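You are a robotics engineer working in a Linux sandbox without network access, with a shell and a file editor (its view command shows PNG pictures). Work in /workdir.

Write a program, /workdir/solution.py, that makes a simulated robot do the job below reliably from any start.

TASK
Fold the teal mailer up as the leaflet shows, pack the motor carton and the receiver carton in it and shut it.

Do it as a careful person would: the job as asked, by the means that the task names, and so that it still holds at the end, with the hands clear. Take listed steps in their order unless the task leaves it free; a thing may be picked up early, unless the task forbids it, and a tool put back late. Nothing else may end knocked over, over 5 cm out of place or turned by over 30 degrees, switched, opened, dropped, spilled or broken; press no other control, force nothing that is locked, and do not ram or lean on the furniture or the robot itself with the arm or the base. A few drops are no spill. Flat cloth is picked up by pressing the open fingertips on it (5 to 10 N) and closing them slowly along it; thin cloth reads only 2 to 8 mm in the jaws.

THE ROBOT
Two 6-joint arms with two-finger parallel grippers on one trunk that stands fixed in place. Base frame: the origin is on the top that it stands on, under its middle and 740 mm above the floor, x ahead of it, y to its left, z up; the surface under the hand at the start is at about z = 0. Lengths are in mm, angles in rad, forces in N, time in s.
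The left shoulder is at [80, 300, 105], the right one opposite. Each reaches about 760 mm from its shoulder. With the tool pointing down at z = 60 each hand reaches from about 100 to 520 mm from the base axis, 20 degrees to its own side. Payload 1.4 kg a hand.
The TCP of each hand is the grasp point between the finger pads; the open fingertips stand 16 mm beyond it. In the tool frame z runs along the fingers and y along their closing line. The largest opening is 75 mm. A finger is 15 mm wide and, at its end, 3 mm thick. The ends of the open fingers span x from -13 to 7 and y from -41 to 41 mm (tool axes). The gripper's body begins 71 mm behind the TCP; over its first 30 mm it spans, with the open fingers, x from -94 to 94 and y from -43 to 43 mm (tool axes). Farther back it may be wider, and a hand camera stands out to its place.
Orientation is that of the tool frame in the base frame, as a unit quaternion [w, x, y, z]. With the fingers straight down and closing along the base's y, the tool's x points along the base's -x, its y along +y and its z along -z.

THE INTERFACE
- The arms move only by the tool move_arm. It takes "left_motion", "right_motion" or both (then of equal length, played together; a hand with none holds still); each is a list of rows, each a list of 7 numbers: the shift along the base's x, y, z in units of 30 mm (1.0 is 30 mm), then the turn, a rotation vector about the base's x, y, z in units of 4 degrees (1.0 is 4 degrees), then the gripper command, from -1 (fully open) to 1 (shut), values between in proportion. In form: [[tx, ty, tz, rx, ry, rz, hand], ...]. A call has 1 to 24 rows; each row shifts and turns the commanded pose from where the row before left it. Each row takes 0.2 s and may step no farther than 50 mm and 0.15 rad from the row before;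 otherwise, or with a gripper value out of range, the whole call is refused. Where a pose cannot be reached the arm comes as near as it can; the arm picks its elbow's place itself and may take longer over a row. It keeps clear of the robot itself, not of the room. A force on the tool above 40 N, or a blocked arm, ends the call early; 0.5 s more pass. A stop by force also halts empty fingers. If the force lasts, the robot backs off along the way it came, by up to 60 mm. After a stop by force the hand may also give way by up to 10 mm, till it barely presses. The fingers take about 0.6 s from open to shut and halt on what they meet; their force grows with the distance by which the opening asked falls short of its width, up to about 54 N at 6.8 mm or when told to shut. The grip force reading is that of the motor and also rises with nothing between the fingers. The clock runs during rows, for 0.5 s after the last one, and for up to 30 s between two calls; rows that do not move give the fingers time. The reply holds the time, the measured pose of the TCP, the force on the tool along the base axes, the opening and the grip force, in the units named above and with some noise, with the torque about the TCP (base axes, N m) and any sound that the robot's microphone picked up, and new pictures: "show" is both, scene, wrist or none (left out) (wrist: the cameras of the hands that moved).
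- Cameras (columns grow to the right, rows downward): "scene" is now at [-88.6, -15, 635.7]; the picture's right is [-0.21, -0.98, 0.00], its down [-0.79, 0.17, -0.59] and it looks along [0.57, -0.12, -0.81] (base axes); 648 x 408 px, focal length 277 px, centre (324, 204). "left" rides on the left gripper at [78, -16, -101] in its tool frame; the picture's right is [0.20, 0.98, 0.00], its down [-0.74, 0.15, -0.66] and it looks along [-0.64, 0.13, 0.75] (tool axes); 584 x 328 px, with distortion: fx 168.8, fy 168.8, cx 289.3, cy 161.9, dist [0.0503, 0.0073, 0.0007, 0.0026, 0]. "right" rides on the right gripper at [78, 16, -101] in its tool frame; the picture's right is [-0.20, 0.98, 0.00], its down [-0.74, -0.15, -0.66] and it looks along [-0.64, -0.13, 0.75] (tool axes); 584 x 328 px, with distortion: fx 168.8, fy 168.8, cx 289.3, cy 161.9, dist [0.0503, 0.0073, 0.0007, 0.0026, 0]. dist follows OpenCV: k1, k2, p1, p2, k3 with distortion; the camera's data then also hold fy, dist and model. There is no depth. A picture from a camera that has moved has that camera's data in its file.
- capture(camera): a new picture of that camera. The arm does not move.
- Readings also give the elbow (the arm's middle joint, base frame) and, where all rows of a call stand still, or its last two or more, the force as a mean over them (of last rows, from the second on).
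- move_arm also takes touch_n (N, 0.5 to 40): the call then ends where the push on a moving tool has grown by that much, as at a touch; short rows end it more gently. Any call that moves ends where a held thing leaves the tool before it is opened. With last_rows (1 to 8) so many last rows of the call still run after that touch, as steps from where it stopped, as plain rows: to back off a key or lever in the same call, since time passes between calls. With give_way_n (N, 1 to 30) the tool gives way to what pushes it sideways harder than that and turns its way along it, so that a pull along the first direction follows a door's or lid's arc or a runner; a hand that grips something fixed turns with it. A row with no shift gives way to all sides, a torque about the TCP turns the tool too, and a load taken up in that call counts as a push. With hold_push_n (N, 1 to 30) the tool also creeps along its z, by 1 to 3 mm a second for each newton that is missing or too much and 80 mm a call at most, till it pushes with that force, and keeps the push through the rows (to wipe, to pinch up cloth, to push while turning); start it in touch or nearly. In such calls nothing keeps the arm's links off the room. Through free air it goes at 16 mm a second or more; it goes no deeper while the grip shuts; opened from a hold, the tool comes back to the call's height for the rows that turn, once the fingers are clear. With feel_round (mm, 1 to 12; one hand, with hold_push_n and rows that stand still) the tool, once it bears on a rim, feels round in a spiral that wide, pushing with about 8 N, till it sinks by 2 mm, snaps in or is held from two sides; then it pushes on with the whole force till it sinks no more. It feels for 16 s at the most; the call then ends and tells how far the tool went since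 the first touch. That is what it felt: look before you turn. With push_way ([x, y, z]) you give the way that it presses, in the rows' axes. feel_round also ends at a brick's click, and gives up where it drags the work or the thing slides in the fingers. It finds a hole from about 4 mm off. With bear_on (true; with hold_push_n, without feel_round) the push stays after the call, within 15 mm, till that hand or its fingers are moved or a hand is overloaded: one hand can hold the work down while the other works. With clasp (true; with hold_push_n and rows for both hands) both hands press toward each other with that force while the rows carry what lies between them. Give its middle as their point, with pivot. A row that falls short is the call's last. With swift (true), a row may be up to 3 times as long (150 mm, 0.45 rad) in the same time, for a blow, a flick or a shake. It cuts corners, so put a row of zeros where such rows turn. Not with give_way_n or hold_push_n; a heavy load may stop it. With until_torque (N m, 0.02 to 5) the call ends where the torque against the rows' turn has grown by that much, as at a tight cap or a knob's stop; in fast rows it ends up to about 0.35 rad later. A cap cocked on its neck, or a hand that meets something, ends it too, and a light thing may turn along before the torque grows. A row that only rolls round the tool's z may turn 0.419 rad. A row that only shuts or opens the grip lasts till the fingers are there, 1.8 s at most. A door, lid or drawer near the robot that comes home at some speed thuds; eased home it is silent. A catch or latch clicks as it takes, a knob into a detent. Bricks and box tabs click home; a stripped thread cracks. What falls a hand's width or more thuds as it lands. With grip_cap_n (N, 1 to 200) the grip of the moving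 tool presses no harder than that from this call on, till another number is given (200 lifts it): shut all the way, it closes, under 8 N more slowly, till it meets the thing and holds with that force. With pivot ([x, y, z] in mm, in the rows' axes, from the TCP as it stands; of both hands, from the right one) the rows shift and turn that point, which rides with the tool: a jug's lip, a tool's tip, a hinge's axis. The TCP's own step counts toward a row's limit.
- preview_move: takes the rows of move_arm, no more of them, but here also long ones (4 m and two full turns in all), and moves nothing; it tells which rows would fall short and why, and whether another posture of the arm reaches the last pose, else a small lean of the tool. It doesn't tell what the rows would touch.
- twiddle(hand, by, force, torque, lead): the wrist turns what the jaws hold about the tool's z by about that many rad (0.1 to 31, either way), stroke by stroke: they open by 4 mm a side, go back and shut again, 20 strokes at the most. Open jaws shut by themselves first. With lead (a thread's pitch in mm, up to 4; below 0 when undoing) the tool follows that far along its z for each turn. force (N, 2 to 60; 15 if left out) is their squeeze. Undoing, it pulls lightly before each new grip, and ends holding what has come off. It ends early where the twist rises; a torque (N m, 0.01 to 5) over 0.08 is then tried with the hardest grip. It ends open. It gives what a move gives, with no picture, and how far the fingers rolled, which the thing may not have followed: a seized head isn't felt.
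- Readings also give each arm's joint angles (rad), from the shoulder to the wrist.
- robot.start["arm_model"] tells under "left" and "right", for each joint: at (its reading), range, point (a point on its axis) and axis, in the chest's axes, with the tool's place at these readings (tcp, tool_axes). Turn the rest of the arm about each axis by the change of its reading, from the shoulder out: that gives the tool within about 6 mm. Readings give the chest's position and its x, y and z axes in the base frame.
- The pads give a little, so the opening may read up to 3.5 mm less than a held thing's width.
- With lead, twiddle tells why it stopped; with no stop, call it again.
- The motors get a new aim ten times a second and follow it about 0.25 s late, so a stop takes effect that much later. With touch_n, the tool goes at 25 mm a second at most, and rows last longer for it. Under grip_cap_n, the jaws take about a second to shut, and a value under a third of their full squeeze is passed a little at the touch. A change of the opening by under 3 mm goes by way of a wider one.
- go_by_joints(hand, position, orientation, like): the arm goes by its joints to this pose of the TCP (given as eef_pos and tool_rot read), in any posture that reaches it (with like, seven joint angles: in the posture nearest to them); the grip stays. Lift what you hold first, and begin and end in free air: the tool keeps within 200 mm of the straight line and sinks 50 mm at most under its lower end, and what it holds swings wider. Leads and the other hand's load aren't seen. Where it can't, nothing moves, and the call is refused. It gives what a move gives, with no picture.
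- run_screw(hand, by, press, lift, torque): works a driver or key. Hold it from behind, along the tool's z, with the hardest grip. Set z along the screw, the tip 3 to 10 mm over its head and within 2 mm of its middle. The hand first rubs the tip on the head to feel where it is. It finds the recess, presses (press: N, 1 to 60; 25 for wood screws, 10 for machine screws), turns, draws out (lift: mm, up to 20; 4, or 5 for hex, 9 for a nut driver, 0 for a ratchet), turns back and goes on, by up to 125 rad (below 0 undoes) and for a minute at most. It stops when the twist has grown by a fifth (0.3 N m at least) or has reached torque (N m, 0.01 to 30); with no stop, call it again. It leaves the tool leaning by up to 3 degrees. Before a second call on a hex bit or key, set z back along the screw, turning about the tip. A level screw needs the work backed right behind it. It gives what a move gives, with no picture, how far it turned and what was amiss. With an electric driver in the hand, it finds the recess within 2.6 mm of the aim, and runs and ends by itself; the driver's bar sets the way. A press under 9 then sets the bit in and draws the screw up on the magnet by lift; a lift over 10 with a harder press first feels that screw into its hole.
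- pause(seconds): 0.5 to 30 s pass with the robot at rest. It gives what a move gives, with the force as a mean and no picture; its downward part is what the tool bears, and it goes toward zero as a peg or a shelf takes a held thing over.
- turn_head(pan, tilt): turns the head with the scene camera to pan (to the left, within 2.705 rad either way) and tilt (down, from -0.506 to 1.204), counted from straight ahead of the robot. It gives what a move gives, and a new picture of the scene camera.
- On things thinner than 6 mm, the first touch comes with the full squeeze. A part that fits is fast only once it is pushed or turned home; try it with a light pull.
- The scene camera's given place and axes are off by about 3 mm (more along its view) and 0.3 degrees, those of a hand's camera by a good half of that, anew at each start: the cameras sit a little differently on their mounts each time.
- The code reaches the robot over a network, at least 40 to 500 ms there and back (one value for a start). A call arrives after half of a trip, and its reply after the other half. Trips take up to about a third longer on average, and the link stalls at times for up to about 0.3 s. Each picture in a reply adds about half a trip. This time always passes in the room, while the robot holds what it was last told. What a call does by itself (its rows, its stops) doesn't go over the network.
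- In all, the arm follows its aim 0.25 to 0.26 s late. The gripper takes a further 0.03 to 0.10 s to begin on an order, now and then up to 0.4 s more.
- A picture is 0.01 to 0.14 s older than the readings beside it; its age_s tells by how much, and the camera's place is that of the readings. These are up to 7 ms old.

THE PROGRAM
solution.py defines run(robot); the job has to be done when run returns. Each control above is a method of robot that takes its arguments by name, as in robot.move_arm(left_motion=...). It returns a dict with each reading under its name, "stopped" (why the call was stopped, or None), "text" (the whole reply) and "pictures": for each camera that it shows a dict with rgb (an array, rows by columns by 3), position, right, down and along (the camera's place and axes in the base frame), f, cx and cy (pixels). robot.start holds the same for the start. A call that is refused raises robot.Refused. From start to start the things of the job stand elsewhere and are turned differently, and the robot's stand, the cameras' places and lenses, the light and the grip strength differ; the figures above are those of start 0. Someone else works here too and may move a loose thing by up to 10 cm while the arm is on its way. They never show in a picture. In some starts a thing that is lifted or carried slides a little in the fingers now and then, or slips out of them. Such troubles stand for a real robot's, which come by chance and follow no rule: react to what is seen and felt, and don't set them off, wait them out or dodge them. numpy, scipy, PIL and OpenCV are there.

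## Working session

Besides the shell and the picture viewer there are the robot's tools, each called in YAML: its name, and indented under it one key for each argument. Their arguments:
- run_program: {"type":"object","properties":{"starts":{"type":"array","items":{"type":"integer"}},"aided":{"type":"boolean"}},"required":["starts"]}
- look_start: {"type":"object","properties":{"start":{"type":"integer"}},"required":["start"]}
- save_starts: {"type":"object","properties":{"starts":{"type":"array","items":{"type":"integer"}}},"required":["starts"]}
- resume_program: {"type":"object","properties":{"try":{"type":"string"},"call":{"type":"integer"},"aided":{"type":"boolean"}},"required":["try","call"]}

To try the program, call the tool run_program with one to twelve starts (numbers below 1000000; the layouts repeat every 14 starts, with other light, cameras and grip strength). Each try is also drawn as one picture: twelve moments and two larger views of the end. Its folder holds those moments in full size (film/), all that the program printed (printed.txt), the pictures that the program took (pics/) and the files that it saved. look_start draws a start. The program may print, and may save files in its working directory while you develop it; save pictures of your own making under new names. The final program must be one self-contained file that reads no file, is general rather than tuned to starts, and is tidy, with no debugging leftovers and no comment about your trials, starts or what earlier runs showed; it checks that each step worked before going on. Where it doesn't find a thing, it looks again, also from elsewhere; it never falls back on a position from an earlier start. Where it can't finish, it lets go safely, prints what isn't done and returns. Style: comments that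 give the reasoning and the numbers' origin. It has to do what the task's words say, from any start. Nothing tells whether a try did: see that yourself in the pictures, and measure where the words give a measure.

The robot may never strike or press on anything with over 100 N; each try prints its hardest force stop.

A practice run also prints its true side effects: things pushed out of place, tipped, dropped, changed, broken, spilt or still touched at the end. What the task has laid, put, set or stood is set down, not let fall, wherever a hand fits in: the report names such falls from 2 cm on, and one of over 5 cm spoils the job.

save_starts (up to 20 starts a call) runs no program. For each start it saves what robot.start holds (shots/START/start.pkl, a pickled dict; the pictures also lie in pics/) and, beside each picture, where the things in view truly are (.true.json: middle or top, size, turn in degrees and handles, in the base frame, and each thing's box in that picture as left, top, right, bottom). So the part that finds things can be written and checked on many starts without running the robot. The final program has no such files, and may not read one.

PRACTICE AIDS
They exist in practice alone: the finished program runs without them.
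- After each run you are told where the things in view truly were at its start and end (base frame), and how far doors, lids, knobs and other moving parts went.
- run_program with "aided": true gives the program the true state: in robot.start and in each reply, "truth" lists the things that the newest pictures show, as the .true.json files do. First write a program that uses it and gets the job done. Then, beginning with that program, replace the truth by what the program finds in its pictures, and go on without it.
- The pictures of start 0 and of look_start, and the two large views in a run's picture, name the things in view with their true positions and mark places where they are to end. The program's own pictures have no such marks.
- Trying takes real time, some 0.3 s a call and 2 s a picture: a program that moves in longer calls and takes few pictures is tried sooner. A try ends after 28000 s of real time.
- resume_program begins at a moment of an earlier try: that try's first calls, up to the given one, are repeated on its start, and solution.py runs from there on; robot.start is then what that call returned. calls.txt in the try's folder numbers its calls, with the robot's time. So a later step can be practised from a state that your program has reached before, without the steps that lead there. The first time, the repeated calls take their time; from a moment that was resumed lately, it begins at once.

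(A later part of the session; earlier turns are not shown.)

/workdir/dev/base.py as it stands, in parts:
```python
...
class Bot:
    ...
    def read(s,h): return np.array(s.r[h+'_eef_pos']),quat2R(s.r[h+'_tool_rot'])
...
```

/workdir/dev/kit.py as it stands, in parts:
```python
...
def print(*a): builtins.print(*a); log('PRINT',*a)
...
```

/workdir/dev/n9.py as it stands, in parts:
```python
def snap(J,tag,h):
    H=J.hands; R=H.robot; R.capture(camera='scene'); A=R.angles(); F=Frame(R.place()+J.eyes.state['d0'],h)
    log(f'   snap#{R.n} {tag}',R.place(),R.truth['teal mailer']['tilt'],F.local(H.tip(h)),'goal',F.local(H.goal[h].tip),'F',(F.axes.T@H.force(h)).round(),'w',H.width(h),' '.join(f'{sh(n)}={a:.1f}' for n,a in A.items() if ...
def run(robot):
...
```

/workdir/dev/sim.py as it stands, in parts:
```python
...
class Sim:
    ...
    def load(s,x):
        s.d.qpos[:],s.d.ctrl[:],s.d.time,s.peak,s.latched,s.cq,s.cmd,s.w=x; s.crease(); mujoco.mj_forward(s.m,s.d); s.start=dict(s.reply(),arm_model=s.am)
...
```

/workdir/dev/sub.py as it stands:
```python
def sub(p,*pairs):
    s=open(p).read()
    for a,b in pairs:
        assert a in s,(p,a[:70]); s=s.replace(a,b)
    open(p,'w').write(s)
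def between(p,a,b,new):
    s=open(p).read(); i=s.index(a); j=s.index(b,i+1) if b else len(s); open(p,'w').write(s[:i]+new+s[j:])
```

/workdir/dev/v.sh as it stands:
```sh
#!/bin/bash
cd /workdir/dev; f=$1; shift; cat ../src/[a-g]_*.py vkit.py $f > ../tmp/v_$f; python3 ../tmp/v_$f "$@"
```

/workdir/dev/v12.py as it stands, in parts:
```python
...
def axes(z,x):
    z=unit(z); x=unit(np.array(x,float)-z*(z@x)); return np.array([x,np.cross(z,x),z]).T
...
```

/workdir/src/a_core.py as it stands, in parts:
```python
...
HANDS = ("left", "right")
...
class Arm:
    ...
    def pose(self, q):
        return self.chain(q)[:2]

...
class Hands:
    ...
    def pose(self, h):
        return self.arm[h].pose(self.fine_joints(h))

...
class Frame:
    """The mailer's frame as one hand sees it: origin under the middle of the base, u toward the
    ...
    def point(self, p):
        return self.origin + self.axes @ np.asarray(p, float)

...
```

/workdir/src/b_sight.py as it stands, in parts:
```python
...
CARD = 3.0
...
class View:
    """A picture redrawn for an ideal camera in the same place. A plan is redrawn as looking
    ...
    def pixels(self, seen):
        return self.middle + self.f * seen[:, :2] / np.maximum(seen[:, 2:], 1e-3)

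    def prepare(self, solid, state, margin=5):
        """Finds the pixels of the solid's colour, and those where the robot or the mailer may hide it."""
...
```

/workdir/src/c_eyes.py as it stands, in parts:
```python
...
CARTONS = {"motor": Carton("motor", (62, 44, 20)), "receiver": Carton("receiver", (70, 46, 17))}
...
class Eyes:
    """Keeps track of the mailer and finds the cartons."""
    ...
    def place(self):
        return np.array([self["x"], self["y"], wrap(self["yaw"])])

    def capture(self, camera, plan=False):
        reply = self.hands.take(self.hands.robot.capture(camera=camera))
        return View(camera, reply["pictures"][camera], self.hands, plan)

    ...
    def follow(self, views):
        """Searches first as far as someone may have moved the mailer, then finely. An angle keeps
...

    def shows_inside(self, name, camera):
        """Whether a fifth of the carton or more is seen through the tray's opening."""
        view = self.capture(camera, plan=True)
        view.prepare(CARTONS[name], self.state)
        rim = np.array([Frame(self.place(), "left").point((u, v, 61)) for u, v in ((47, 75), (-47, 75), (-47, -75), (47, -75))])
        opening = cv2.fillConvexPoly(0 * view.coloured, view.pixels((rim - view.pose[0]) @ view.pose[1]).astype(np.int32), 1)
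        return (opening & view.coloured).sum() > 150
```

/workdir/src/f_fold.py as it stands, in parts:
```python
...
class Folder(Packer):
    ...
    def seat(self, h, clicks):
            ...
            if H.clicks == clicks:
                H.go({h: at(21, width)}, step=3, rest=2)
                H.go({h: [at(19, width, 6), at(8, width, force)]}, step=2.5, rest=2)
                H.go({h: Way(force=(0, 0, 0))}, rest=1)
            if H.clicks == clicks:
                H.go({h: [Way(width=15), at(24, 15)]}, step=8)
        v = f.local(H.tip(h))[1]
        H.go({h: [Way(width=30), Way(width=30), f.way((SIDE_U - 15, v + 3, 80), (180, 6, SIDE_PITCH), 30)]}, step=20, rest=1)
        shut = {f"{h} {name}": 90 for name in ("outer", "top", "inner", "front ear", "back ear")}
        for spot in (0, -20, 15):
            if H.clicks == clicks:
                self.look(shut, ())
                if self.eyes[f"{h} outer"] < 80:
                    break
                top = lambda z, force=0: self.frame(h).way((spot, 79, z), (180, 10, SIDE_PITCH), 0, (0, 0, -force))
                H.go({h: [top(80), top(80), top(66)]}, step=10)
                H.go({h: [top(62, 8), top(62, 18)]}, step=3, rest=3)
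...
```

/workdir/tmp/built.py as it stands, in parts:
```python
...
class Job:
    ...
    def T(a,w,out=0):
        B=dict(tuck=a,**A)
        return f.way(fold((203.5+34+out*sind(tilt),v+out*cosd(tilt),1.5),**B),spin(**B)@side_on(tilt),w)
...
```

View /workdir/tmp/a.png

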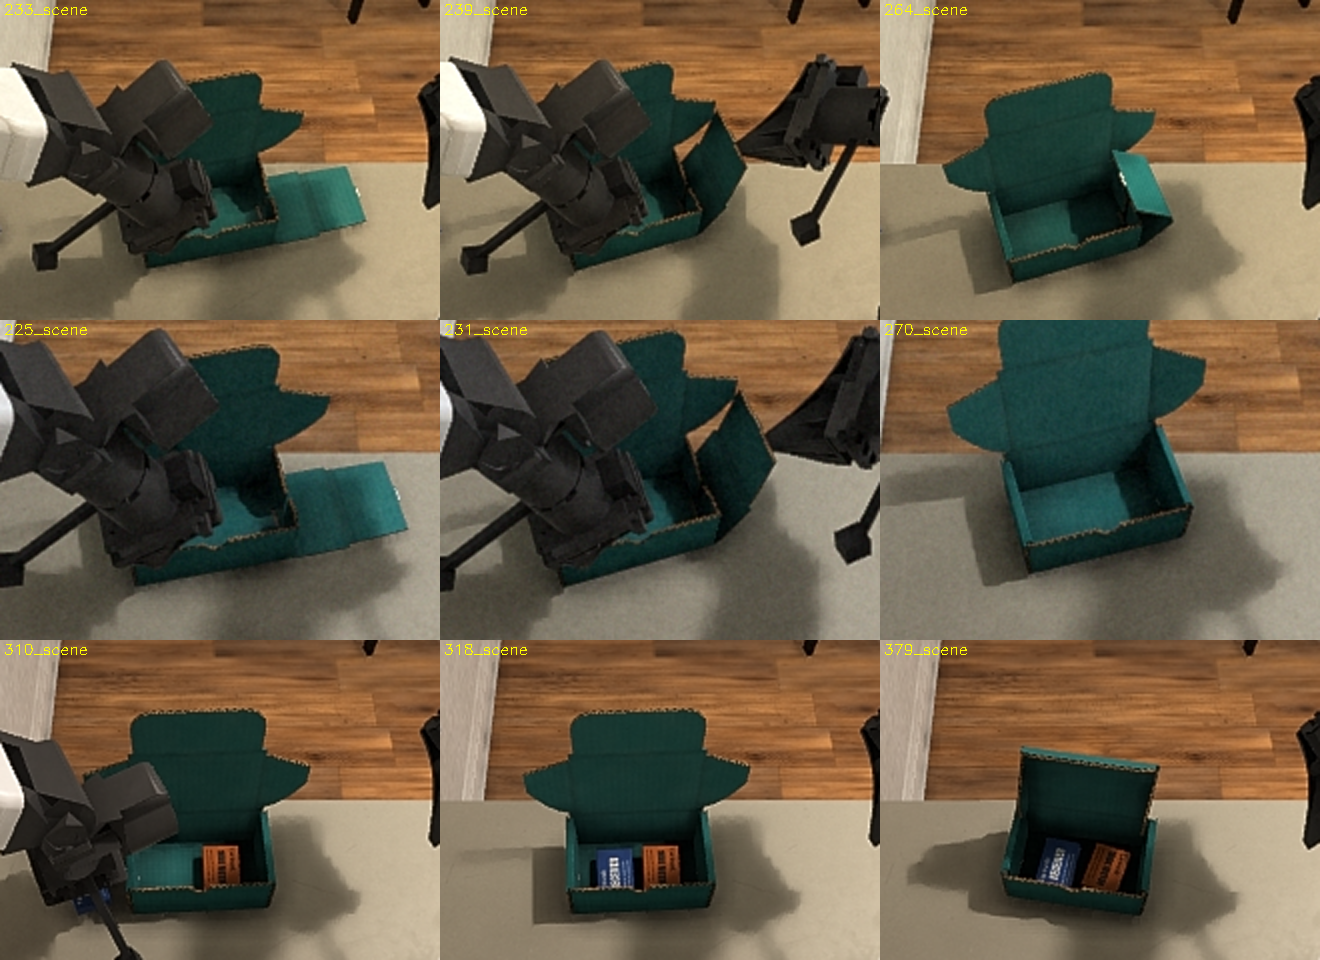

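```bash
cd /workdir; grep -H -i 'out of reach\|passed its limit' runs/07*/log.txt runs/06*/log.txt | cut -c1-330 | tail -20; echo; for d in runs/073_*; do echo "$d $(awk '/^== .*folding the (left|right) side/{s=$2; side=$(NF-1)} /side_wall/{w=substr($1,2)} /heard: click/{printf "%s:+%d ", side, substr($1,2)-w}' $d/log.txt)"; done; for d in runs/080_*; do python3 - $d <<'E'
import sys,glob,os
d=sys.argv[1]
n=sorted((int(os.path.basename(p)[:3]),os.path.basename(p)[4:-4]) for p in glob.glob(d+'/pics/*.png'))
out=[]
for a,b,c in zip(n,n[1:],n[2:]):
    if a[0]>150 and a[0]<320 and b[1]=='scene' and a[1]!='scene' and c[1]=='scene' and 3<b[0]-a[0]<9 and c[0]-b[0]>11: out.append((b[0],c[0]-b[0]))
print(d,out)
E
done
```

```text
runs/060_start7/log.txt:PRINT making room for the mailer: a pose was out of reach
runs/060_start8/log.txt:  #23 TEXT ["left hand out of reach, approached as far as the arm can: row 3 (row 3: the arm would meet the robot's body; short by 12.0 mm and 0.0 rad)"]
runs/060_start8/log.txt:PRINT making room for the mailer: a pose was out of reach
runs/060_start8/log.txt:  #30 TEXT ["left hand out of reach, approached as far as the arm can: row 2 (row 2: the arm would meet the robot's body; short by 4.0 mm and 0.0 rad)"]
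runs/060_start8/log.txt:PRINT making room for the mailer: a pose was out of reach
runs/060_start8/log.txt:  #37 TEXT ["left hand out of reach, approached as far as the arm can: row 4 (row 4: the arm would meet the robot's body; short by 14.0 mm and 0.0 rad)"]
runs/060_start8/log.txt:PRINT making room for the mailer: a pose was out of reach
runs/060_start8/log.txt:  #38 TEXT ["left hand out of reach, approached as far as the arm can: row 2 (row 2: the arm would meet the robot's body; short by 18.0 mm and 0.017 rad)"]
runs/060_start8/log.txt:    raise Setback(reply["stopped"] or "a pose was out of reach")
runs/060_start8/log.txt:<run_path>.Setback: a pose was out of reach
runs/060_start8/log.txt:    raise Setback(reply["stopped"] or "a pose was out of reach")
runs/060_start8/log.txt:<run_path>.Setback: a pose was out of reach
runs/062_start1/log.txt:  #202 TEXT ["right hand out of reach, approached as far as the arm can: row 2 (row 2: the arm would meet the robot's body; short by 10.0 mm and 0.017 rad)"]
runs/062_start1/log.txt:PRINT folding the left side: a pose was out of reach
runs/062_start1/log.txt:  #214 TEXT ["right hand out of reach, approached as far as the arm can: row 14 (row 14: the arm would meet the robot's body; short by 14.0 mm and 0.035 rad)"]
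runs/062_start1/log.txt:PRINT folding the left side: a pose was out of reach
runs/062_start4/log.txt:  #158 TEXT ['right hand out of reach, approached as far as the arm can: row 2 (row 2: the arm would meet the other arm; short by 10.0 mm and 0.035 rad)']
runs/062_start4/log.txt:PRINT folding the left side: a pose was out of reach
runs/062_start4/log.txt:  #161 TEXT ['left hand out of reach, approached as far as the arm can: row 2 (row 2: the arm would meet the other arm; short by 11.0 mm and 0.0 rad)']
runs/062_start4/log.txt:PRINT withdrawing the left hand: a pose was out of reach

runs/073_start114 left:+9 right:+13 
runs/073_start115 left:+9 right:+9 
runs/073_start116 left:+13 right:+10 
runs/073_start117 left:+10 right:+9 
runs/073_start118 left:+9 right:+9 
runs/073_start119 left:+9 right:+9 
runs/073_start120 left:+9 right:+9 
runs/073_start121 left:+9 right:+15 
runs/073_start122 left:+18 right:+10 
runs/073_start123 left:+9 right:+9 
runs/073_start124 left:+8 
runs/073_start125 left:+8 right:+9 
runs/080_start2000 [(195, 15), (227, 14), (274, 13), (299, 13)]
runs/080_start2001 [(200, 16), (239, 25), (319, 13)]
runs/080_start2002 [(193, 15), (231, 39)]
runs/080_start2003 [(193, 14), (224, 18), (275, 13), (300, 13)]
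runs/080_start2004 [(207, 15), (239, 15), (288, 13), (313, 13)]
runs/080_start2005 [(185, 14), (216, 22), (271, 13), (296, 13)]
runs/080_start2006 [(184, 18), (219, 14), (267, 13), (292, 13)]
runs/080_start2007 [(189, 14), (220, 14), (253, 13), (293, 13)]
runs/080_start2008 [(188, 14), (219, 16), (268, 13), (293, 13)]
runs/080_start2009 [(203, 15), (235, 14), (268, 13), (293, 13)]
runs/080_start2010 [(206, 15), (238, 13), (284, 13), (309, 13)]
runs/080_start2011 [(206, 15), (238, 14), (285, 13)]
```

```bash
cd /workdir; cp -r src src_080; cat src/b_sight.py; cat runs/080_start2006/pics/365_scene.json
```

```text
# --------------------------------------------------------------------------- the things

# The blank as measured in rectified pictures, in the mailer's frame (u toward the lid, v to the
# side). Each panel: the panel it hangs on, a point of the crease, its axis, and the outline.
CARD = 3.0
PANELS = {
    "base": (None, (0, 0), None, [(49, 83), (-49, 83)]),
    "front": ("base", (-49, 0), (0, 1, 0), [(-49, 80), (-109.5, 80), (-109.5, 10.5), (-102, 7.4), (-99, 1)]),
    "back": ("base", (49, 0), (0, -1, 0), [(110, 80), (49, 80)]),
    "lid": ("back", (110, 0), (0, -1, 0), [(203.5, 72.5), (110, 72.5)]),
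    "tuck": ("lid", (203.5, 0), (0, -1, 0),
             [(259, 42), (257.5, 51), (253.5, 58.5), (247, 64), (238, 67), (203.5, 67.3)]),
}
EAR = [(52, 79.7), (107.3, 79.7), (106.5, 100.5), (91.5, 124.3), (57, 124.3), (52.5, 120)]
SIDE_PANELS = {
    "front ear": ("front", (0, 79.7), (1, 0, 0), [(-u, v) for u, v in EAR[::-1]]),
    "back ear": ("back", (0, 79.7), (1, 0, 0), EAR),
    "outer": ("base", (0, 83.3), (1, 0, 0), [(-49.8, 83), (49.8, 83), (49.8, 144.3), (-49.8, 144.3)]),
    "top": ("outer", (0, 144.3), (1, 0, 0), [(-45.8, 144.3), (45.8, 144.3), (45.8, 151), (-45.8, 151)]),
    "inner": ("top", (0, 151), (1, 0, 0), [(-45.8, 151), (45.8, 151), (42.8, 209.8), (-42.8, 209.8)]),
    "wing": ("lid", (0, 71.4), (1, 0, 0),
             [(113, 71.4), (197.5, 71.4), (179, 124), (154.3, 124), (146.6, 119.8), (132.6, 108.5),
              (125.3, 100.5), (118.6, 90.5), (115, 80.8)]),
}
CREASES = {name: (np.array([*point, CARD / 2]), np.array(axis))
           for name, (_, point, axis, _) in {**PANELS, **SIDE_PANELS}.items() if axis}


def fold(p, **angles):
    """Where a point of the flat blank gets to when its creases turn, the nearest crease first."""
    for name, angle in angles.items():
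        point, axis = CREASES[name.replace("_", " ")]
        p = point + turn_deg(axis, angle) @ (p - point)
    return p


def spin(**angles):
    """How a panel is turned by those creases."""
    R = np.eye(3)
    for name, angle in angles.items():
        R = turn_deg(CREASES[name.replace("_", " ")][1], angle) @ R
    return R


class Solid:
    """A thing with flat faces of one colour. Faces run anticlockwise as seen from outside."""

    def __init__(self, name, faces, corners):
        self.name, self.faces = name, faces
        samples = []        # a point every 5 mm along each edge
        for k, face in enumerate(faces):
            for i, j in zip(face, np.roll(face, -1)):
                count = max(1, int(np.linalg.norm(corners[i] - corners[j]) / 5))
                samples += [(k, i, j, (n + 0.5) / count) for n in range(count)]
        samples = np.array(samples)
        self.face, self.start, self.end = samples[:, :3].astype(int).T
        self.along = samples[:, 3:]

    def edge_points(self, corners, chosen):
        k = self.along[chosen]
        return corners[self.start[chosen]] * (1 - k) + corners[self.end[chosen]] * k


class Mailer(Solid):
    """Its state is x, y, yaw and each crease's angle."""

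    def __init__(self):
        self.panels = {}
        for name, (parent, point, axis, half) in PANELS.items():
            self.panels[name] = (parent, point, axis, half + [(u, -v) for u, v in half[::-1]])
        for side, s in SIGN.items():
            for name, (parent, point, axis, outline) in SIDE_PANELS.items():
                self.panels[f"{side} {name}"] = (f"{side} {parent}" if parent in SIDE_PANELS else parent,
                                                 (0, s * point[1]), (s, 0, 0), [(u, s * v) for u, v in outline[::s]])
        self.flat = {name: np.array([(u, v, z) for z in (CARD, 0) for u, v in panel[3]], float)
                     for name, panel in self.panels.items()}
        faces, first = [], 0
        for corners in self.flat.values():
            n = len(corners) // 2
            faces += [first + np.arange(n), first + n + np.arange(n)[::-1]]
            first += 2 * n
        super().__init__("mailer", faces, np.vstack(list(self.flat.values())))

    def corners(self, state):
        placed = {"base": (turn_deg(UP, state["yaw"]), np.array([state["x"], state["y"], 0]))}
        for name, (parent, point, axis, _) in self.panels.items():
            if parent:
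                (R, t), point = placed[parent], np.array([*point, CARD / 2])
                turned = R @ turn_deg(axis, state[name])
                placed[name] = (turned, t + (R - turned) @ point)
        return np.vstack([self.flat[name] @ R.T + t for name, (R, t) in placed.items()])


class Carton(Solid):
    """Its state is x, y, yaw (of its long side) and z (of its underside)."""

    def __init__(self, name, size):
        self.size = np.array(size, float)
        self.local = np.array([(x, y, z) for z in (1, 0) for x, y in ((.5, .5), (-.5, .5), (-.5, -.5), (.5, -.5))])
        faces = [[0, 1, 2, 3]] + [[i, i + 4, (i + 1) % 4 + 4, (i + 1) % 4] for i in range(4)]
        super().__init__(name, [np.array(face) for face in faces], self.local * size)

    def corners(self, state):
        return (self.local * self.size) @ turn_deg(UP, state["yaw"]).T + [state["x"], state["y"], state["z"]]


def tint(name, rgb):
    """How strongly each pixel has a thing's colour: as a difference of channels, which mixes
    evenly across an edge, and as a share of the brightness, which holds in shadow. The share is
    scaled so that 1 lies about midway between the thing and the bench."""
    r, g, b = np.moveaxis(rgb, -1, 0)
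    if name == "mailer":        # teal; neither the blue carton nor anything grass green
        strength = g - r - 1.5 * np.maximum(0, b - 1.1 * g) - 2 * np.maximum(0, 0.7 * g - b)
        return strength, strength / (g + r + 8) / 0.11
    if name == "receiver":      # blue
        return b - g, (b - g) / (b + g + 8) / 0.07
    strength = np.minimum(r - g, 1.6 * (g - b))      # orange; not the red tray
    return strength, strength / (r + g + 8) / 0.14


# --------------------------------------------------------------------------- the robot's shape

def line(a, b, count=2):
    return np.linspace(a, b, count)


def body(arm, q, width):
    """The parts of an arm as measured in pictures: name -> (points, radius round them)."""
    p, R, points, axes = arm.chain(q)
    tool = lambda local: p + np.asarray(local, float) @ R.T
    side = np.sign(points[0][1])
    parts = {
        "column": (line(points[0] * [1, 1, 0] + [0, 0, 25], points[1] + [0, 0, 25], 4), 48),
        "upper arm": (line(points[1], points[2], 8), 35),
        "elbow": (points[2] + line(-20 * axes[2], 20 * axes[2]) + [0, 0, 20], 58),
        "forearm": (line(points[2] + [0, 0, 45], points[3], 8), 33),
        "wrist": (np.array([points[3] - 30 * axes[3], points[3] + 30 * axes[3],
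                            points[4] + 45 * unit(points[4] - points[5])]), 38),
        "neck": (tool(line([-44, 0, -95], [-44, 0, -190], 4)), 31),
        "rail": (tool([(x, y, -74) for x in (-84, -40, 4) for y in (-36, 0, 36)]), 11),
        "stalk": (tool(line([-20, 0, -119], [85, -16 * side, -114], 5)), 8),
        "camera": (tool([[87, -17 * side, -111]]), 23),
    }
    for s in (1, -1):
        y = s * width / 2
        parts["finger", s] = (tool([(0, y, 12), (3, y + 8 * s, -62), (-84, y + 8 * s, -62), (-82, y + 8 * s, -46)]), 6)
    return parts


# The head's post rises from a round foot at the origin and leans back.
POST = {"foot": (np.array([[0.0, 0, 20]]), 50), "post": (line([0, 0, 60], [-80, 0, 420], 12), 27)}


# --------------------------------------------------------------------------- seeing

class View:
    """A picture redrawn for an ideal camera in the same place. A plan is redrawn as looking
    straight down, 2 mm to the pixel on the bench, with x upward."""

    def __init__(self, name, picture, hands, plan=False):
        self.name, self.centre, self.plan = name, np.array(picture["position"], float), plan or name == "scene"
        self.axes = orthonormal(np.column_stack([picture["right"], picture["down"], picture["along"]]))
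        K = np.array([[picture["f"], 0, picture["cx"] - 0.5],
                      [0, picture.get("fy", picture["f"]), picture["cy"] - 0.5], [0, 0, 1]])
        if self.plan:
            self.redraw = self.axes.T @ np.array([[0, -1, 0], [-1, 0, 0], [0, 0, -1.0]])
            # From x = 600 back to -80, short of the leaflet's teal drawings, and y = 500 to -580.
            self.f, self.size, self.middle = self.centre[2] / 2, (540, 340), ([500, 600] - self.centre[1::-1]) / 2
        else:
            self.redraw, self.f, self.size, self.middle = np.eye(3), K[0, 0], picture["rgb"].shape[1::-1], K[:2, 2]
        ideal = np.array([[self.f, 0, self.middle[0]], [0, self.f, self.middle[1]], [0, 0, 1]])
        maps = cv2.initUndistortRectifyMap(K, np.array(picture.get("dist", np.zeros(5)), float),
                                           self.redraw.T, ideal, self.size, cv2.CV_32FC1)
        self.rgb = cv2.GaussianBlur(cv2.remap(picture["rgb"].astype(np.float32), *maps, cv2.INTER_LINEAR), (0, 0), 0.6)
        rays = np.dstack([*np.meshgrid(*map(np.arange, self.size)) - self.middle[:, None, None], np.full(self.size[::-1], self.f)])
        ahead = (rays @ self.redraw[2] > 0).astype(np.uint8)
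        self.inside = cv2.erode(cv2.remap(np.ones(picture["rgb"].shape[:2], np.uint8), *maps, cv2.INTER_NEAREST) & ahead,
                                np.ones((5, 5), np.uint8))
        self.rgb *= ahead[..., None]
        self.joints = {h: (hands.model[h], hands.fine_joints(h), hands.width(h)) for h in HANDS}

    def aim(self, state):
        """The camera's true place and axes for the arm's and the mount's errors in the state."""
        error = np.array([state[self.name, k] for k in range(6)])
        centre, axes = self.centre + self.axes @ error[:3], self.axes @ turn(np.radians(error[3:])) @ self.redraw
        if self.name == "scene":
            return centre, axes
        model, q, _ = self.joints[self.name]
        play = np.radians([state.get((self, k), 0) for k in range(6)])
        (p, R), (true_p, true_R) = model.pose(q), model.corrected(arm_errors(state, self.name)).pose(q + play)
        return true_p + true_R @ R.T @ (centre - p), true_R @ R.T @ axes

    def pixels(self, seen):
        return self.middle + self.f * seen[:, :2] / np.maximum(seen[:, 2:], 1e-3)

    def prepare(self, solid, state, margin=5):
        """Finds the pixels of the solid's colour, and those where the robot or the mailer may hide it."""
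        self.pose = centre, axes = self.aim(state)
        self.strength, self.share = tint(solid.name, self.rgb)
        self.free = self.inside & (solid.name == "mailer" or tint("mailer", self.rgb)[1] < 1)
        beyond = np.inf if self.plan else np.linalg.norm([state["x"], state["y"], 0] - centre) + 130
        # Each part of the robot is masked by the hull of the circles that its spheres show as.
        ring = np.array([(cosd(a), sind(a)) for a in range(0, 360, 30)])
        parts = list(POST.values())
        for h, (model, q, width) in self.joints.items():
            parts += [part for name, part in body(model.corrected(arm_errors(state, h)), q, width).items()
                      if h != self.name or name not in ("camera", "stalk")]
        for points, radius in parts:
            seen = (points - centre) @ axes
            seen = seen[(seen[:, 2] > 10) & (np.linalg.norm(seen, axis=1) < beyond + radius)]
            if len(seen):
                first = np.cross(seen, [0.01, 1, 0.0])
                across = [v / np.linalg.norm(v, axis=1)[:, None] for v in (first, np.cross(seen, first))]
                rim = (seen[:, None] + (radius + margin) * ring @ np.stack(across, 1)).reshape(-1, 3)
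                outline = np.clip(self.pixels(rim[rim[:, 2] > 5]), -3000, 3000).astype(np.int32)
                cv2.fillConvexPoly(self.free, cv2.convexHull(outline), 0)
        # What has the colour is not the robot, whatever the model says. Print and slots are filled in.
        self.coloured = ((self.share > 1) & (self.strength > 3)).astype(np.uint8)
        cv2.drawContours(self.coloured, cv2.findContours(self.coloured, cv2.RETR_EXTERNAL, cv2.CHAIN_APPROX_SIMPLE)[0], -1, 1, -1)
        self.vote = cv2.resize(np.where(self.coloured, 1, -1.0 * self.free).astype(np.float32), None, fx=0.5, fy=0.5,
                               interpolation=cv2.INTER_AREA)
        distance = centre[2] if self.plan else np.linalg.norm([state["x"], state["y"], 30] - centre)
        self.pixel_area = (2 * distance / self.f) ** 2

    def outline(self, solid, corners, pose, scale=1.0):
        """The solid's silhouette, and which faces look at the camera."""
        seen = (corners - pose[0]) @ pose[1]
        picture = np.zeros((int(self.size[1] * scale), int(self.size[0] * scale)), np.uint8)
        first = np.array([face[:3] for face in solid.faces])
        a, b, c = seen[first.T]
        facing = (np.cross(b - a, c - b) * a).sum(1) < 0
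        for face, front in zip(solid.faces, facing):
            if front:
                polygon = seen[face]
                if polygon[:, 2].min() < 15:
                    polygon = cut_off(polygon, 15)
                if len(polygon):
                    cv2.fillPoly(picture, [(((self.pixels(polygon) + 0.5) * scale - 0.5) * 16).astype(np.int32)], 1, shift=4)
        return picture, facing

    def agreement(self, solid, corners):
        """Area (mm2) of the silhouette that has the solid's colour, less that which has not. A rim
        of two pixels is let off, since cut edges are brown and a panel may be seen edge on."""
        silhouette, kernel = self.outline(solid, corners, self.pose, 0.5)[0], np.ones((3, 3), np.uint8)
        return self.pixel_area * (cv2.mean(self.vote, silhouette)[0] * cv2.countNonZero(silhouette)
                                  - self.vote[(silhouette > cv2.erode(silhouette, kernel)) & (self.vote < 0)].sum())

    def edges(self, solid, corners, pose, reach):
        """Looks across the silhouette, up to `reach` pixels, for where the colour ends. Gives the
        edge samples that found it, the pixels found, and the normals."""
        silhouette, facing = self.outline(solid, corners, pose)
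        chosen = np.flatnonzero(facing[solid.face])
        seen = (solid.edge_points(corners, chosen) - pose[0]) @ pose[1]
        run = (corners[solid.end[chosen]] - corners[solid.start[chosen]]) @ pose[1]
        at = self.pixels(seen)
        run = self.pixels(seen + run / np.linalg.norm(run, axis=1)[:, None]) - at
        normal = np.c_[-run[:, 1], run[:, 0]] / (np.linalg.norm(run, axis=1)[:, None] + 1e-9)
        pick = lambda image, p: map_coordinates(image, [p[..., 1], p[..., 0]], order=1, output=float)
        keep = ((seen[:, 2] > 25) & (pick(silhouette, at + 2 * normal) < 0.3) & (pick(silhouette, at + 4 * normal) < 0.3)
                & (pick(silhouette, at - 2 * normal) > 0.7))
        chosen, at, normal = chosen[keep], at[keep], normal[keep]
        steps = np.arange(-reach - 3, reach + 3.1, 0.5)
        across = at[:, None] + normal[:, None] * steps[:, None]
        strength, share, free = (pick(image, across) for image in (self.strength, self.share, self.free))
        # An edge has the colour 2 pixels inside it, and 2.5 outside neither the colour nor the robot.
        k = np.arange(6, len(steps) - 6)
        fall = strength[:, :-4] - strength[:, 4:]
        good = (share[:, k - 4] > 1.2) & (share[:, k + 5] < 0.8) & (free[:, k + 5] > 0.9) & (strength[:, k - 4] > 5)
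        merit = np.where(good, fall[:, k - 2] / np.maximum(strength[:, k - 4], 5) * np.exp(-0.5 * (steps[k] / reach) ** 2), 0)
        rows = np.flatnonzero(merit.max(1, initial=0) > 0.2)
        best = k[merit[rows].argmax(1)] if len(rows) else rows
        # The middle of the fall in colour, to a fraction of a pixel.
        near = best[:, None] + np.arange(-3, 4)
        weight = np.maximum(fall[rows[:, None], near - 2], 0) ** 3
        found = (weight * steps[near]).sum(1) / weight.sum(1)
        return chosen[rows], at[rows] + normal[rows] * found[:, None], normal[rows]


def cut_off(polygon, depth):
    """The part of a polygon that lies at least so far in front of the camera."""
    kept = []
    for a, b in zip(polygon, np.roll(polygon, -1, 0)):
        if a[2] >= depth:
            kept.append(a)
        if (a[2] >= depth) != (b[2] >= depth):
            kept.append(a + (b - a) * (depth - a[2]) / (b[2] - a[2]))
    return np.array(kept)


PLAY = 0.15     # degrees by which a joint's offset differs from one posture to another


def arm_errors(state, hand):
    return np.array([state[hand, "arm", k] for k in range(11)])


def scan(views, solid, state, choices):
    """The state with the one of the changes that agrees best with the pictures, and by how much
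    (mm2) that beats the first of them."""
    merit = []
    for change in choices:
        corners = solid.corners({**state, **change})
        merit.append(sum(view.agreement(solid, corners) for view in views))
    return {**state, **choices[int(np.argmax(merit))]}, max(merit) - merit[0]


def search(view, solid, state, turns, reach):
    """Slides the silhouette over a plan's votes (4 mm each), up to `reach` mm, at each of the turns."""
    pad, best = int(reach / 4), (-np.inf, state)
    vote = np.pad(view.vote, pad)
    for angle in turns:
        turned = {**state, "yaw": wrap(state["yaw"] + angle)}
        silhouette = view.outline(solid, solid.corners(turned), view.pose, 0.5)[0].astype(np.float32)
        _, merit, _, (column, row) = cv2.minMaxLoc(cv2.matchTemplate(vote, silhouette, cv2.TM_CCORR))
        if merit > best[0]:
            best = merit, {**turned, "x": state["x"] - 4 * (row - pad), "y": state["y"] - 4 * (column - pad)}
    return best[1]


def polish(views, solid, state, doubt, reaches, prior=None):
    """Fits the entries of the state that `doubt` names (with their standard deviations about the
    prior) to the edges in the pictures. Gives the state and, for each view, the number of edge
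    samples that fit."""
    play = {(view, k): PLAY for view in views if view.name in HANDS for k in range(6)}
    names, sd = [*doubt, *play], np.array([*doubt.values(), *play.values()], float)
    centre = np.array([(prior or state).get(name, 0) for name in names])
    x = (np.array([state.get(name, 0) for name in names]) - centre) / sd
    at = lambda x: {**state, **dict(zip(names, centre + x * sd))}
    for reach in reaches:
        now = at(x)
        corners, poses = solid.corners(now), [view.aim(now) for view in views]
        found = [view.edges(solid, corners, pose, reach) for view, pose in zip(views, poses)]

        def misses(i, corners, pose):
            chosen, pixels, normals = found[i]
            seen = (solid.edge_points(corners, chosen) - pose[0]) @ pose[1]
            return ((views[i].pixels(seen) - pixels) * normals).sum(1)

        def slope(name, nudged):
            camera = name[0] if isinstance(name, tuple) else None
            moved = corners if camera else solid.corners(nudged)
            return np.concatenate([misses(i, moved, view.aim(nudged) if camera else poses[i]) - parts[i]
                                   if camera in (None, view, view.name) else 0 * parts[i] for i, view in enumerate(views)])

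        parts = [misses(i, corners, pose) for i, pose in enumerate(poses)]
        miss = np.concatenate(parts)
        J = np.array([slope(name, {**now, name: now[name] + 0.01 * s}) / 0.01 for name, s in zip(names, sd)]).T
        # Neighbouring samples err alike, so each counts as if it were good to 1.5 pixels only.
        step, scale = np.zeros(len(x)), max(0.7, reach / 4)
        for _ in range(6):
            weight = 1 / (1 + ((miss + J @ step) / scale) ** 2) / max(1.5, scale) ** 2
            normal = J.T @ (J * weight[:, None]) + np.eye(len(x))
            step = np.linalg.solve(normal, -J.T @ (weight * miss) - x)
        x = x + step
    fits = np.split(np.abs(miss + J @ step) < 1.5, np.cumsum([len(f[0]) for f in found])[:-1])
    fitted = {name: value for name, value in at(x).items() if name not in play}
    return fitted, [int(f.sum()) for f in fits]
{"position": [-104.1, -0.1, 619.2], "right": [-0.0022, -1.0, 0.0], "down": [-0.932, 0.0021, -0.3625], "along": [0.3625, -0.0008, -0.932], "f": 269.0, "cx": 324.0, "cy": 204.0, "age_s": 0.022}
```

```bash
cd /workdir; cat > tmp/e1.py <<'E'
import sys; sys.path.insert(0,'/workdir/dev')
from sub import *
sub('/workdir/src/c_eyes.py',('''    def shows_inside(self, name, camera):
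        """Whether a fifth of the carton or more is seen through the tray's opening."""
        view = self.capture(camera, plan=True)
        view.prepare(CARTONS[name], self.state)
        rim = np.array([Frame(self.place(), "left").point((u, v, 61)) for u, v in ((47, 75), (-47, 75), (-47, -75), (47, -75))])
        opening = cv2.fillConvexPoly(0 * view.coloured, view.pixels((rim - view.pose[0]) @ view.pose[1]).astype(np.int32), 1)
        return (opening & view.coloured).sum() > 150
''','''    def packed(self, name):
        """The least and the greatest v of a carton in the tray, counted to the left. None unless a
        fifth of its top or more is seen through the tray's opening."""
        carton, view, tray = CARTONS[name], self.capture("scene"), Frame(self.place(), "left")
        view.prepare(carton, self.state)
        (centre, axes), pixels = view.pose, np.argwhere(view.coloured)[:, ::-1]
        rays = np.c_[(pixels - view.middle) / view.f, np.ones(len(pixels))] @ axes.T
        at = lambda z: (centre + rays * (z - centre[2]) / rays[:, 2:] - tray.origin) @ tray.axes[:, :2]
        top = at(CARD + carton.size[2])[(np.abs(at(61)) < (47, 75)).all(1)]
        return tuple(np.percentile(top[:, 1], (1, 99))) if len(top) > 150 else None
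'''))
E
python3 tmp/e1.py; cat > tmp/off.py <<'E'
import sys,glob,json,os,cv2,numpy as np
src=''.join(open(f).read() for f in sorted(glob.glob('/workdir/src/[a-g]_*.py'))); exec(src)
class D:
    model={h:None for h in HANDS}
    fine_joints=width=staticmethod(lambda h:None)
def view(p):
    pic=json.load(open(p[:-4]+'.json')); pic['rgb']=cv2.imread(p)[...,::-1].copy(); v=View('scene',pic,D); v.joints={}; return v
for d in sorted(glob.glob('/workdir/runs/080_*')):
    P=sorted(glob.glob(d+'/pics/*_scene.png')); N=[int(os.path.basename(p)[:3]) for p in P]
    both=[p for p,n in zip(P,N) if os.path.exists(p.replace('%03d_scene'%n,'%03d_left'%(n+1))) and os.path.exists(p.replace('%03d_scene'%n,'%03d_right'%(n+2)))]
    if '2006' in d: both=both[:-2]
    out=''
    for p,(pl,tk,lw,rw) in zip(both[-5:-1],(((241,-11,0),0,0,0),((241,-11,0),57,0,0),((248,-35,8),57,90,0),((245,-18,-10),57,90,90))):
        E=Eyes(None); E.state.update(zip(('x','y','yaw'),pl)); E.state.update({'front':87,'back':87,'tuck':tk,'left wing':lw,'right wing':rw})
        shut={f"{h} {name}": 90 for name in ("outer", "top", "inner", "front ear", "back ear") for h in HANDS}; E.state.update(shut); E.locked|=set(shut); E.travel.update(front=(81,92),back=(81,92))
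        E.follow([view(p)]); E.capture=lambda c,plan=False:view(p)
        out+=' | '+os.path.basename(p)[:3]+' '+' '.join(str(None if r is None else np.round(r).astype(int)) for r in map(E.packed,CARTONS))
    print(d[-4:],out,flush=True)
E
python3 tmp/off.py
```

```text
2000  | 312 [-60 -11] [-1 50] | 329 [-60 -11] [-1 51] | 347 [-58  -9] [ 1 52] | 371 [-60 -12] [ 0 48]
2001  | 357 [-61  -9] [-3 50] | 374 [-61  -7] [-3 49] | 393 [-59  -8] [-2 51] | 418 [-61 -11] [-3 48]
2002  | 382 [-64 -14] [-1 50] | 398 [-63 -15] [-1 51] | 417 [-63 -14] [-2 51] | 441 [-63 -15] [ 0 50]
2003  | 313 [-62 -10] [ 0 52] | 330 [-61  -9] [-1 51] | 348 [-60  -8] [-1 53] | 372 [-62 -12] [ 0 51]
2004  | 326 [-59 -10] [ 3 54] | 343 [-59 -10] [ 1 53] | 362 [-58 -10] [ 2 54] | 386 [-59 -12] [ 4 53]
2005  | 309 [-66 -15] [-4 50] | 326 [-66 -16] [-3 50] | 345 [-66 -16] [-4 51] | 369 [-66 -16] [-4 48]
2006  | 305 [-68 -19] [ 0 50] | 322 [-68 -20] [-1 49] | 341 [-68 -18] [ 0 50] | 365 [-69 -20] [-1 48]
2007  | 306 [-61 -11] [-5 51] | 323 [-60 -11] [-6 50] | 341 [-59 -11] [-5 51] | 366 [-61 -13] [-4 49]
2008  | 306 [-64 -16] [ 1 54] | 323 [-63 -14] [ 1 53] | 341 [-64 -15] [ 2 54] | 365 [-66 -18] [ 0 51]
2009  | 306 [-57  -9] [ 3 53] | 323 [-57  -8] [ 3 52] | 342 [-56  -8] [ 3 54] | 367 [-57  -9] [ 4 53]
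2010  | 322 [-56  -7] [ 1 53] | 339 [-56  -6] [ 2 54] | 358 [-55  -5] [ 3 55] | 382 [-56  -8] [ 4 53]
2011  | 318 [-54  -4] [ 2 54] | 335 [-53  -4] [ 2 54] | 354 [-52  -2] [ 3 56] | 379 [-61  -8] [ 1 51]
```

```bash
cd /workdir; cat dev/g3.py | head -40; cat dev/v.sh; cat dev/dry.py | head -40; ls -t dev/n*.py | head -3; cat dev/n9.py; cat dev/n8.py
```

```text
R=type('R',(),{})(); R.start=pickle.load(open('/workdir/shots/6/start.pkl','rb')); J=Folder(R); E=J.eyes; H=J.hands
def setup(place,**k):
    E.state.update(zip(('x','y','yaw'),place)); E.state.update(front=90,back=91,lid=0,tuck=58)
    for h in HANDS: E.state.update({f'{h} {n}':90 for n in('outer','top','inner','front ear','back ear')}); E.state[h+' wing']=0
    E.state.update({a.replace('_',' '):b for a,b in k.items()})
def cloud():
    M=E.mailer; c=M.corners(E.state); out={}
    for i,n in enumerate(M.panels):
        if n.split()[-1] in('lid','tuck','wing'):
            out[n]=np.vstack([np.linspace(c[f[j]],c[f[j-1]],12)*(1-k)+k*c[f].mean(0) for f in M.faces[2*i:2*i+2] for j in range(len(f)) for k in(0,.3,.6)])
    return out
def gaps(h,first,ways):
    H.goal[h]=first.after(H.goal[h]); C=cloud(); out=[]; q=H.arm[h].usual
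    for w in ways:
        best=(999,)
        for _,g,_ in H.plan(h,[w],6):
            q=H.arm[h].solve(g.tip-TIP*g.R[:,2],g.R,q)[0]; B=body(H.arm[h],q,g.width)
            for nm,(p,rr) in B.items():
                p=np.vstack([line(p[i-1],p[i],6) for i in range(len(p))])
                for n,c in C.items(): best=min(best,(round(cdist(p,c).min()-rr),str(nm),n))
        H.goal[h]=w.after(H.goal[h]); out.append((best,round(J.room(h,[H.goal[h]]))))
    return out
for h,place,k in(('right',LID_STATION,{}),('right',WING_STATION['left'],{}),('left',WING_STATION['left'],dict(left_wing=90)),('left',WING_STATION['right'],dict(left_wing=90,right_wing=90)),('left',(235,-5,-14),dict(left_wing=90,right_wing=90))):
    setup(place,**k); f=J.frame(h); print(h,place,[(g[0][0],g[1]) for g in gaps(h,J.parked(h),J.to_front(f,90))])
#!/bin/bash
cd /workdir/dev; f=$1; shift; cat ../src/[a-g]_*.py vkit.py $f > ../tmp/v_$f; python3 ../tmp/v_$f "$@"
import inspect
class Dry:
    class Refused(Exception): pass
    def __init__(s,n):
        s.start=pickle.load(open(f'/workdir/shots/{n}/start.pkl','rb')); s.T=truth_of(n); s.t=0; s.calls=0; s.G={}; s.pics=0
    def turn_head(s,**k): return dict(text='')
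    def move_arm(s,**k):
        H=J.hands; r=dict(text='heard: click' if any(f.function=='seat' for f in inspect.stack()) else '',stopped=None,pictures={}); s.calls+=1
        Q={h:H.joints(h) for h in HANDS}; P={h:H.command[h] for h in HANDS}; W={h:H.width(h) for h in HANDS}
        n=len(k.get('left_motion') or k['right_motion']); s.t+=0.2*n+0.8
        name=[f for f in inspect.stack() if f.function not in('move_arm','send','go','<lambda>','park','press','release')][0]; key=f'{name.function}:{name.lineno}'
        for i in range(n):
            for h in HANDS:
                if h+'_motion' in k:
                    row=np.array(k[h+'_motion'][i]); assert np.isfinite(row).all() and abs(row[6])<=1
                    P[h]=(P[h][0]+30*row[:3],turn(np.radians(4*row[3:6]))@P[h][1]); Q[h]=H.model[h].solve(*P[h],Q[h])[0]; W[h]=(1-row[6])*37.5
            B={h:body(H.model[h],Q[h],W[h]) for h in HANDS}; g={}
            g['hands']=min(cdist(a,b).min()-ra-rb for a,ra in B['left'].values() for b,rb in B['right'].values())
            if name.function in('pack','pick','set_down','lower','shelve') and J.eyes['back']>70:
                M=J.eyes.mailer; c=M.corners(J.eyes.state); pts=np.vstack([M.edge_points(c,np.arange(len(M.face)))]+[c[f[0]]*a+c[f[len(f)//2]]*b+c[f[1]]*(1-a-b) for f in M.faces for a in np.linspace(0,1,8) for b in np.linspace(0,1-a,8)]); pts=pts[pts[:,2]>10]
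                for h in HANDS:
                    for nm,(p,rr) in B[h].items():
                        p=np.vstack([line(p[i-1],p[i],6) for i in range(len(p))]); g[f'{h[0]} {nm}/mailer']=cdist(p,pts).min()-rr
            for h in HANDS:
                if h+'_motion' not in k: continue
                for nm,(p,rr) in B[h].items():
                    nm=nm if isinstance(nm,str) else 'finger'
                    g[h[0]+' '+nm+'/wall']=WALL-p[:,1].max()-rr; g[h[0]+' '+nm+'/post']=min(cdist(p,q).min()-rr-rq for q,rq in POST.values())
                    if nm not in("column","upper arm","elbow","forearm"):
                        for o in("column","upper arm"): g[f'{h[0]} {nm}/{o}']=cdist(p,B[h][o][0]).min()-rr-B[h][o][1]
                        if nm!='finger' and (p[:,0]<420).any(): g[f'{h[0]} {nm}/table']=p[p[:,0]<420,2].min()-rr+8
            a=min(g,key=g.get)
            if g[a]<s.G.get(key,(22,))[0]: s.G[key]=(round(g[a]),a)
        for h in HANDS:
            x,y,z,w=Rotation.from_matrix(P[h][1]).as_quat(); q=np.zeros(7); q[JOINTS]=Q[h]
            if W[h] in(37,39) or abs(W[h]-37)<.01 or abs(W[h]-39)<.01: W[h]+=6
            r.update({h+'_eef_pos':P[h][0],h+'_tool_rot':[w,x,y,z],h+'_joint angles':q,h+'_width':W[h]})
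        if 'show' in k: r['pictures']=s.start['pictures']; s.pics+=2
        return r
def unreach(a,p,R_,q,margin=None,old=Arm.solve):
dev/n8.py
dev/n9.py
dev/n1.py
def snap(J,tag,h):
    H=J.hands; R=H.robot; R.capture(camera='scene'); A=R.angles(); F=Frame(R.place()+J.eyes.state['d0'],h)
    log(f'   snap#{R.n} {tag}',R.place(),R.truth['teal mailer']['tilt'],F.local(H.tip(h)),'goal',F.local(H.goal[h].tip),'F',(F.axes.T@H.force(h)).round(),'w',H.width(h),' '.join(f'{sh(n)}={a:.1f}' for n,a in A.items() if n in ('left wing','tuck','lid','front')))
def run(robot):
    J=begin(robot,Folder); H=J.hands; h='left'
    def f():
        J.let_go()
        for k in (1,2,3,4):
            f=J.frame(h); w=J.to_front(f,J.eyes['front']); log('a',J.eyes['front'])
            if k==1:
                for r in H.plan(h,w,25): log('     ',f.local(r[1].tip),np.degrees(H.model[h].solve(*r[0],H.joints(h))[0]))
            H.go({h:w[:k]},step=25); snap(J,f'upto{k}',h)
            H.go({h:w[:k][::-1]},step=10); H.go({h:J.parked(h)},step=10); snap(J,'back',h); J.look()
    guarded(f)
def snap(J,tag,h):
    H=J.hands; R=H.robot; R.capture(camera='scene'); A=R.angles(); F=Frame(R.place()+J.eyes.state['d0'],h)
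    log(f'   snap#{R.n} {tag}',R.place(),R.truth['teal mailer']['tilt'],F.local(H.tip(h)).round(),'F',(F.axes.T@H.force(h)).round(),'w',H.width(h),' '.join(f'{sh(n)}={a:.0f}' for n,a in A.items() if n in KEYS))
KEYS=['right inner','right top','right outer','right front ear','right back ear']
def run(robot):
    J=begin(robot,Folder); H=J.hands; old=Folder.seat; done=[]; oldgo=Hands.go
    def seat(J,h,clicks):
        if done: return old(J,h,clicks)
        done.append(1); log('SABOTAGE'); f=J.frame(h); v=f.local(H.tip(h))[1]
        H.go({h:[Way(width=45,force=(0,0,0)),Way(width=45),f.way((SIDE_U-15,v+3,85),(180,6,SIDE_PITCH),45)]},step=20,rest=1)
        J.park(h); J.look({f"{h} {name}": 90 for name in ("outer", "top", "inner", "front ear", "back ear")})
    def go(s,moves,step=35,rest=0,**k):
        f=inspect.stack()[1]; oldgo(s,moves,step,rest,**k)
        if done and f.function in('seat','side_wall','raise_sprung_side'): snap(J,f'{f.function}:{f.lineno}',list(moves)[-1])
    Folder.seat=seat; Hands.go=go
    guarded(lambda:J.until('side',lambda:'right inner' in J.eyes.locked,lambda n:J.side_wall('right'),2))
```

```bash
cd /workdir; python3 - <<'E'
import pickle,glob
for d in sorted(glob.glob('runs/073_*')):
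    try: _,h=pickle.load(open(d+'/states.pkl','rb'))
    except Exception as e: print(d,e); continue
    ns=sorted(h); k=[n for n in ns if h[n][4]=='shut']
    if not k: continue
    n=ns[ns.index(k[0])-1]; s=h[n][1]; T=pickle.load(open(f'{d}/look{n:03d}.pkl','rb'))['truth']
    print(d[-3:],n,*[f"{a} {s[a]:.0f}/{T['teal mailer '+b]['now']:.0f}" for a,b in(('lid','lid'),('back','back wall'),('tuck','tuck flap'),('front','front wall'),('left wing','left lid wing'),('right wing','right lid wing'))])
E
grep '^==' runs/073_start119/log.txt | tail -8; grep -c . runs/077_start119/log.txt; head -3 runs/077_start119/log.txt | cut -c1-150; tail -22 runs/077_start119/log.txt | cut -c1-190
```

```text
114 357 lid 2/-1 back 88/91 tuck 46/46 front 83/82 left wing 91/92 right wing 92/94
115 335 lid 2/-1 back 89/91 tuck 44/44 front 83/82 left wing 91/92 right wing 93/93
116 348 lid 3/-1 back 88/91 tuck 44/44 front 83/82 left wing 90/91 right wing 95/97
117 347 lid 2/-1 back 89/91 tuck 49/48 front 83/82 left wing 94/96 right wing 92/93
118 334 lid 3/-1 back 88/91 tuck 46/47 front 83/82 left wing 94/95 right wing 94/93
119 353 lid 2/-1 back 89/91 tuck 52/52 front 82/82 left wing 92/92 right wing 94/95
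120 365 lid 3/-1 back 88/91 tuck 44/44 front 86/84 left wing 91/92 right wing 92/92
121 368 lid 2/-1 back 89/91 tuck 46/46 front 83/82 left wing 92/92 right wing 93/92
122 344 lid 2/-1 back 89/91 tuck 46/46 front 83/82 left wing 92/92 right wing 92/92
123 344 lid 2/-1 back 89/91 tuck 44/44 front 82/82 left wing 91/92 right wing 91/92
125 376 lid 2/-1 back 89/91 tuck 48/48 front 83/82 left wing 95/94 right wing 92/92
== #223 t468 real 894 moving the tray
== #231 t478 real 915 packing the motor carton
== #257 t511 real 962 packing the receiver carton
== #282 t541 real 1006 moving the tray
== #282 t541 real 1006 folding the tuck flap
== #297 t578 real 1072 folding the left wing
== #309 t606 real 1142 folding the right wing
== #339 t664 real 1248 shutting the lid
17
RESUME ('073_start119', 309) ['arm_model', 'chest axes', 'chest position', 'head pan, tilt', 'left_contact_force', 'left_eef_pos', 'left_elbow', 'left
#314 t614 let_go [243. -41.   8.] err [-0.5  0.6 -0.3] tilt 0 back=91(-2) front=91(-1) Linner=97(-7) Lwing=93(-0) Louter=90(+0) Ltop=82(+8) Rinner=96(
#320 t627 carry [242. -21. -10.] err [-0.8 -0.9 -0.2] tilt 0 Lfe=89(+1) lid=-1(+6) M(-1,-37,13,2) R(1,25,12,2)
RESUME ('073_start119', 309) ['arm_model', 'chest axes', 'chest position', 'head pan, tilt', 'left_contact_force', 'left_eef_pos', 'left_elbow', 'left_grip_force', 'left_joint angles', 'left
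#314 t614 let_go [243. -41.   8.] err [-0.5  0.6 -0.3] tilt 0 back=91(-2) front=91(-1) Linner=97(-7) Lwing=93(-0) Louter=90(+0) Ltop=82(+8) Rinner=96(-6) Router=90(+0) Rtop=83(+7) tuck=54(+0
#320 t627 carry [242. -21. -10.] err [-0.8 -0.9 -0.2] tilt 0 Lfe=89(+1) lid=-1(+6) M(-1,-37,13,2) R(1,25,12,2)
   snap#321 held [242. -21. -10.] 0 [-46.7  55.   37.7] F [ 0.  1. -8.] w 2.5 55.1 front=90.6 sum 90.6
#326 t635 let_go [242. -20. -10.] err [ 0.3 -0.3 -0.8] tilt 0  M(1,-37,13,2) R(2,24,12,1)
#332 t649 carry [242. -38.   8.] err [-1.   0.3 -0.2] tilt 0  M(-0,-37,13,2) R(1,24,12,1)
   snap#333 held [242. -38.   8.] 0 [-47.3  56.7  40.1] F [  1.  -1. -11.] w 2.5 54.9 front=91.1 sum 91.1
#338 t657 let_go [242. -40.   8.] err [-1.1  0.8 -0.3] tilt 0 lid=-1(+3) M(-0,-36,13,2) R(1,25,12,1)
#344 t671 carry [240. -20. -10.] err [ 0.  -0.7 -0.6] tilt 0  M(2,-37,13,2) R(3,24,12,1)
   snap#345 held [240. -20. -10.] 0 [-45.9  54.5  37.5] F [ 0.  1. -7.] w 2.5 55.0 front=90.6 sum 90.6
#350 t679 let_go [241. -20. -11.] err [0.  0.6 0. ] tilt 0  M(1,-36,13,2) R(2,24,12,1)
#356 t692 carry [241. -40.   8.] err [-0.4  2.1 -0.1] tilt 0  M(2,-37,13,2) R(3,24,12,1)
   snap#357 held [241. -40.   8.] 0 [-46.3  55.9  40.3] F [  1.  -1. -11.] w 2.5 54.8 front=91.3 sum 91.3
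#362 t700 let_go [241. -40.   8.] err [-0.2 -0.1 -0. ] tilt 0  M(2,-37,13,2) R(3,24,12,1)
#368 t713 carry [241. -21. -10.] err [-0.6 -0.8 -0.4] tilt 0  M(-1,-40,13,-1) R(2,24,12,0)
   snap#369 held [241. -21. -10.] 0 [-46.7  54.8  37.4] F [-0.  1. -7.] w 2.5 55.1 front=90.4 sum 90.4
END real 189
```

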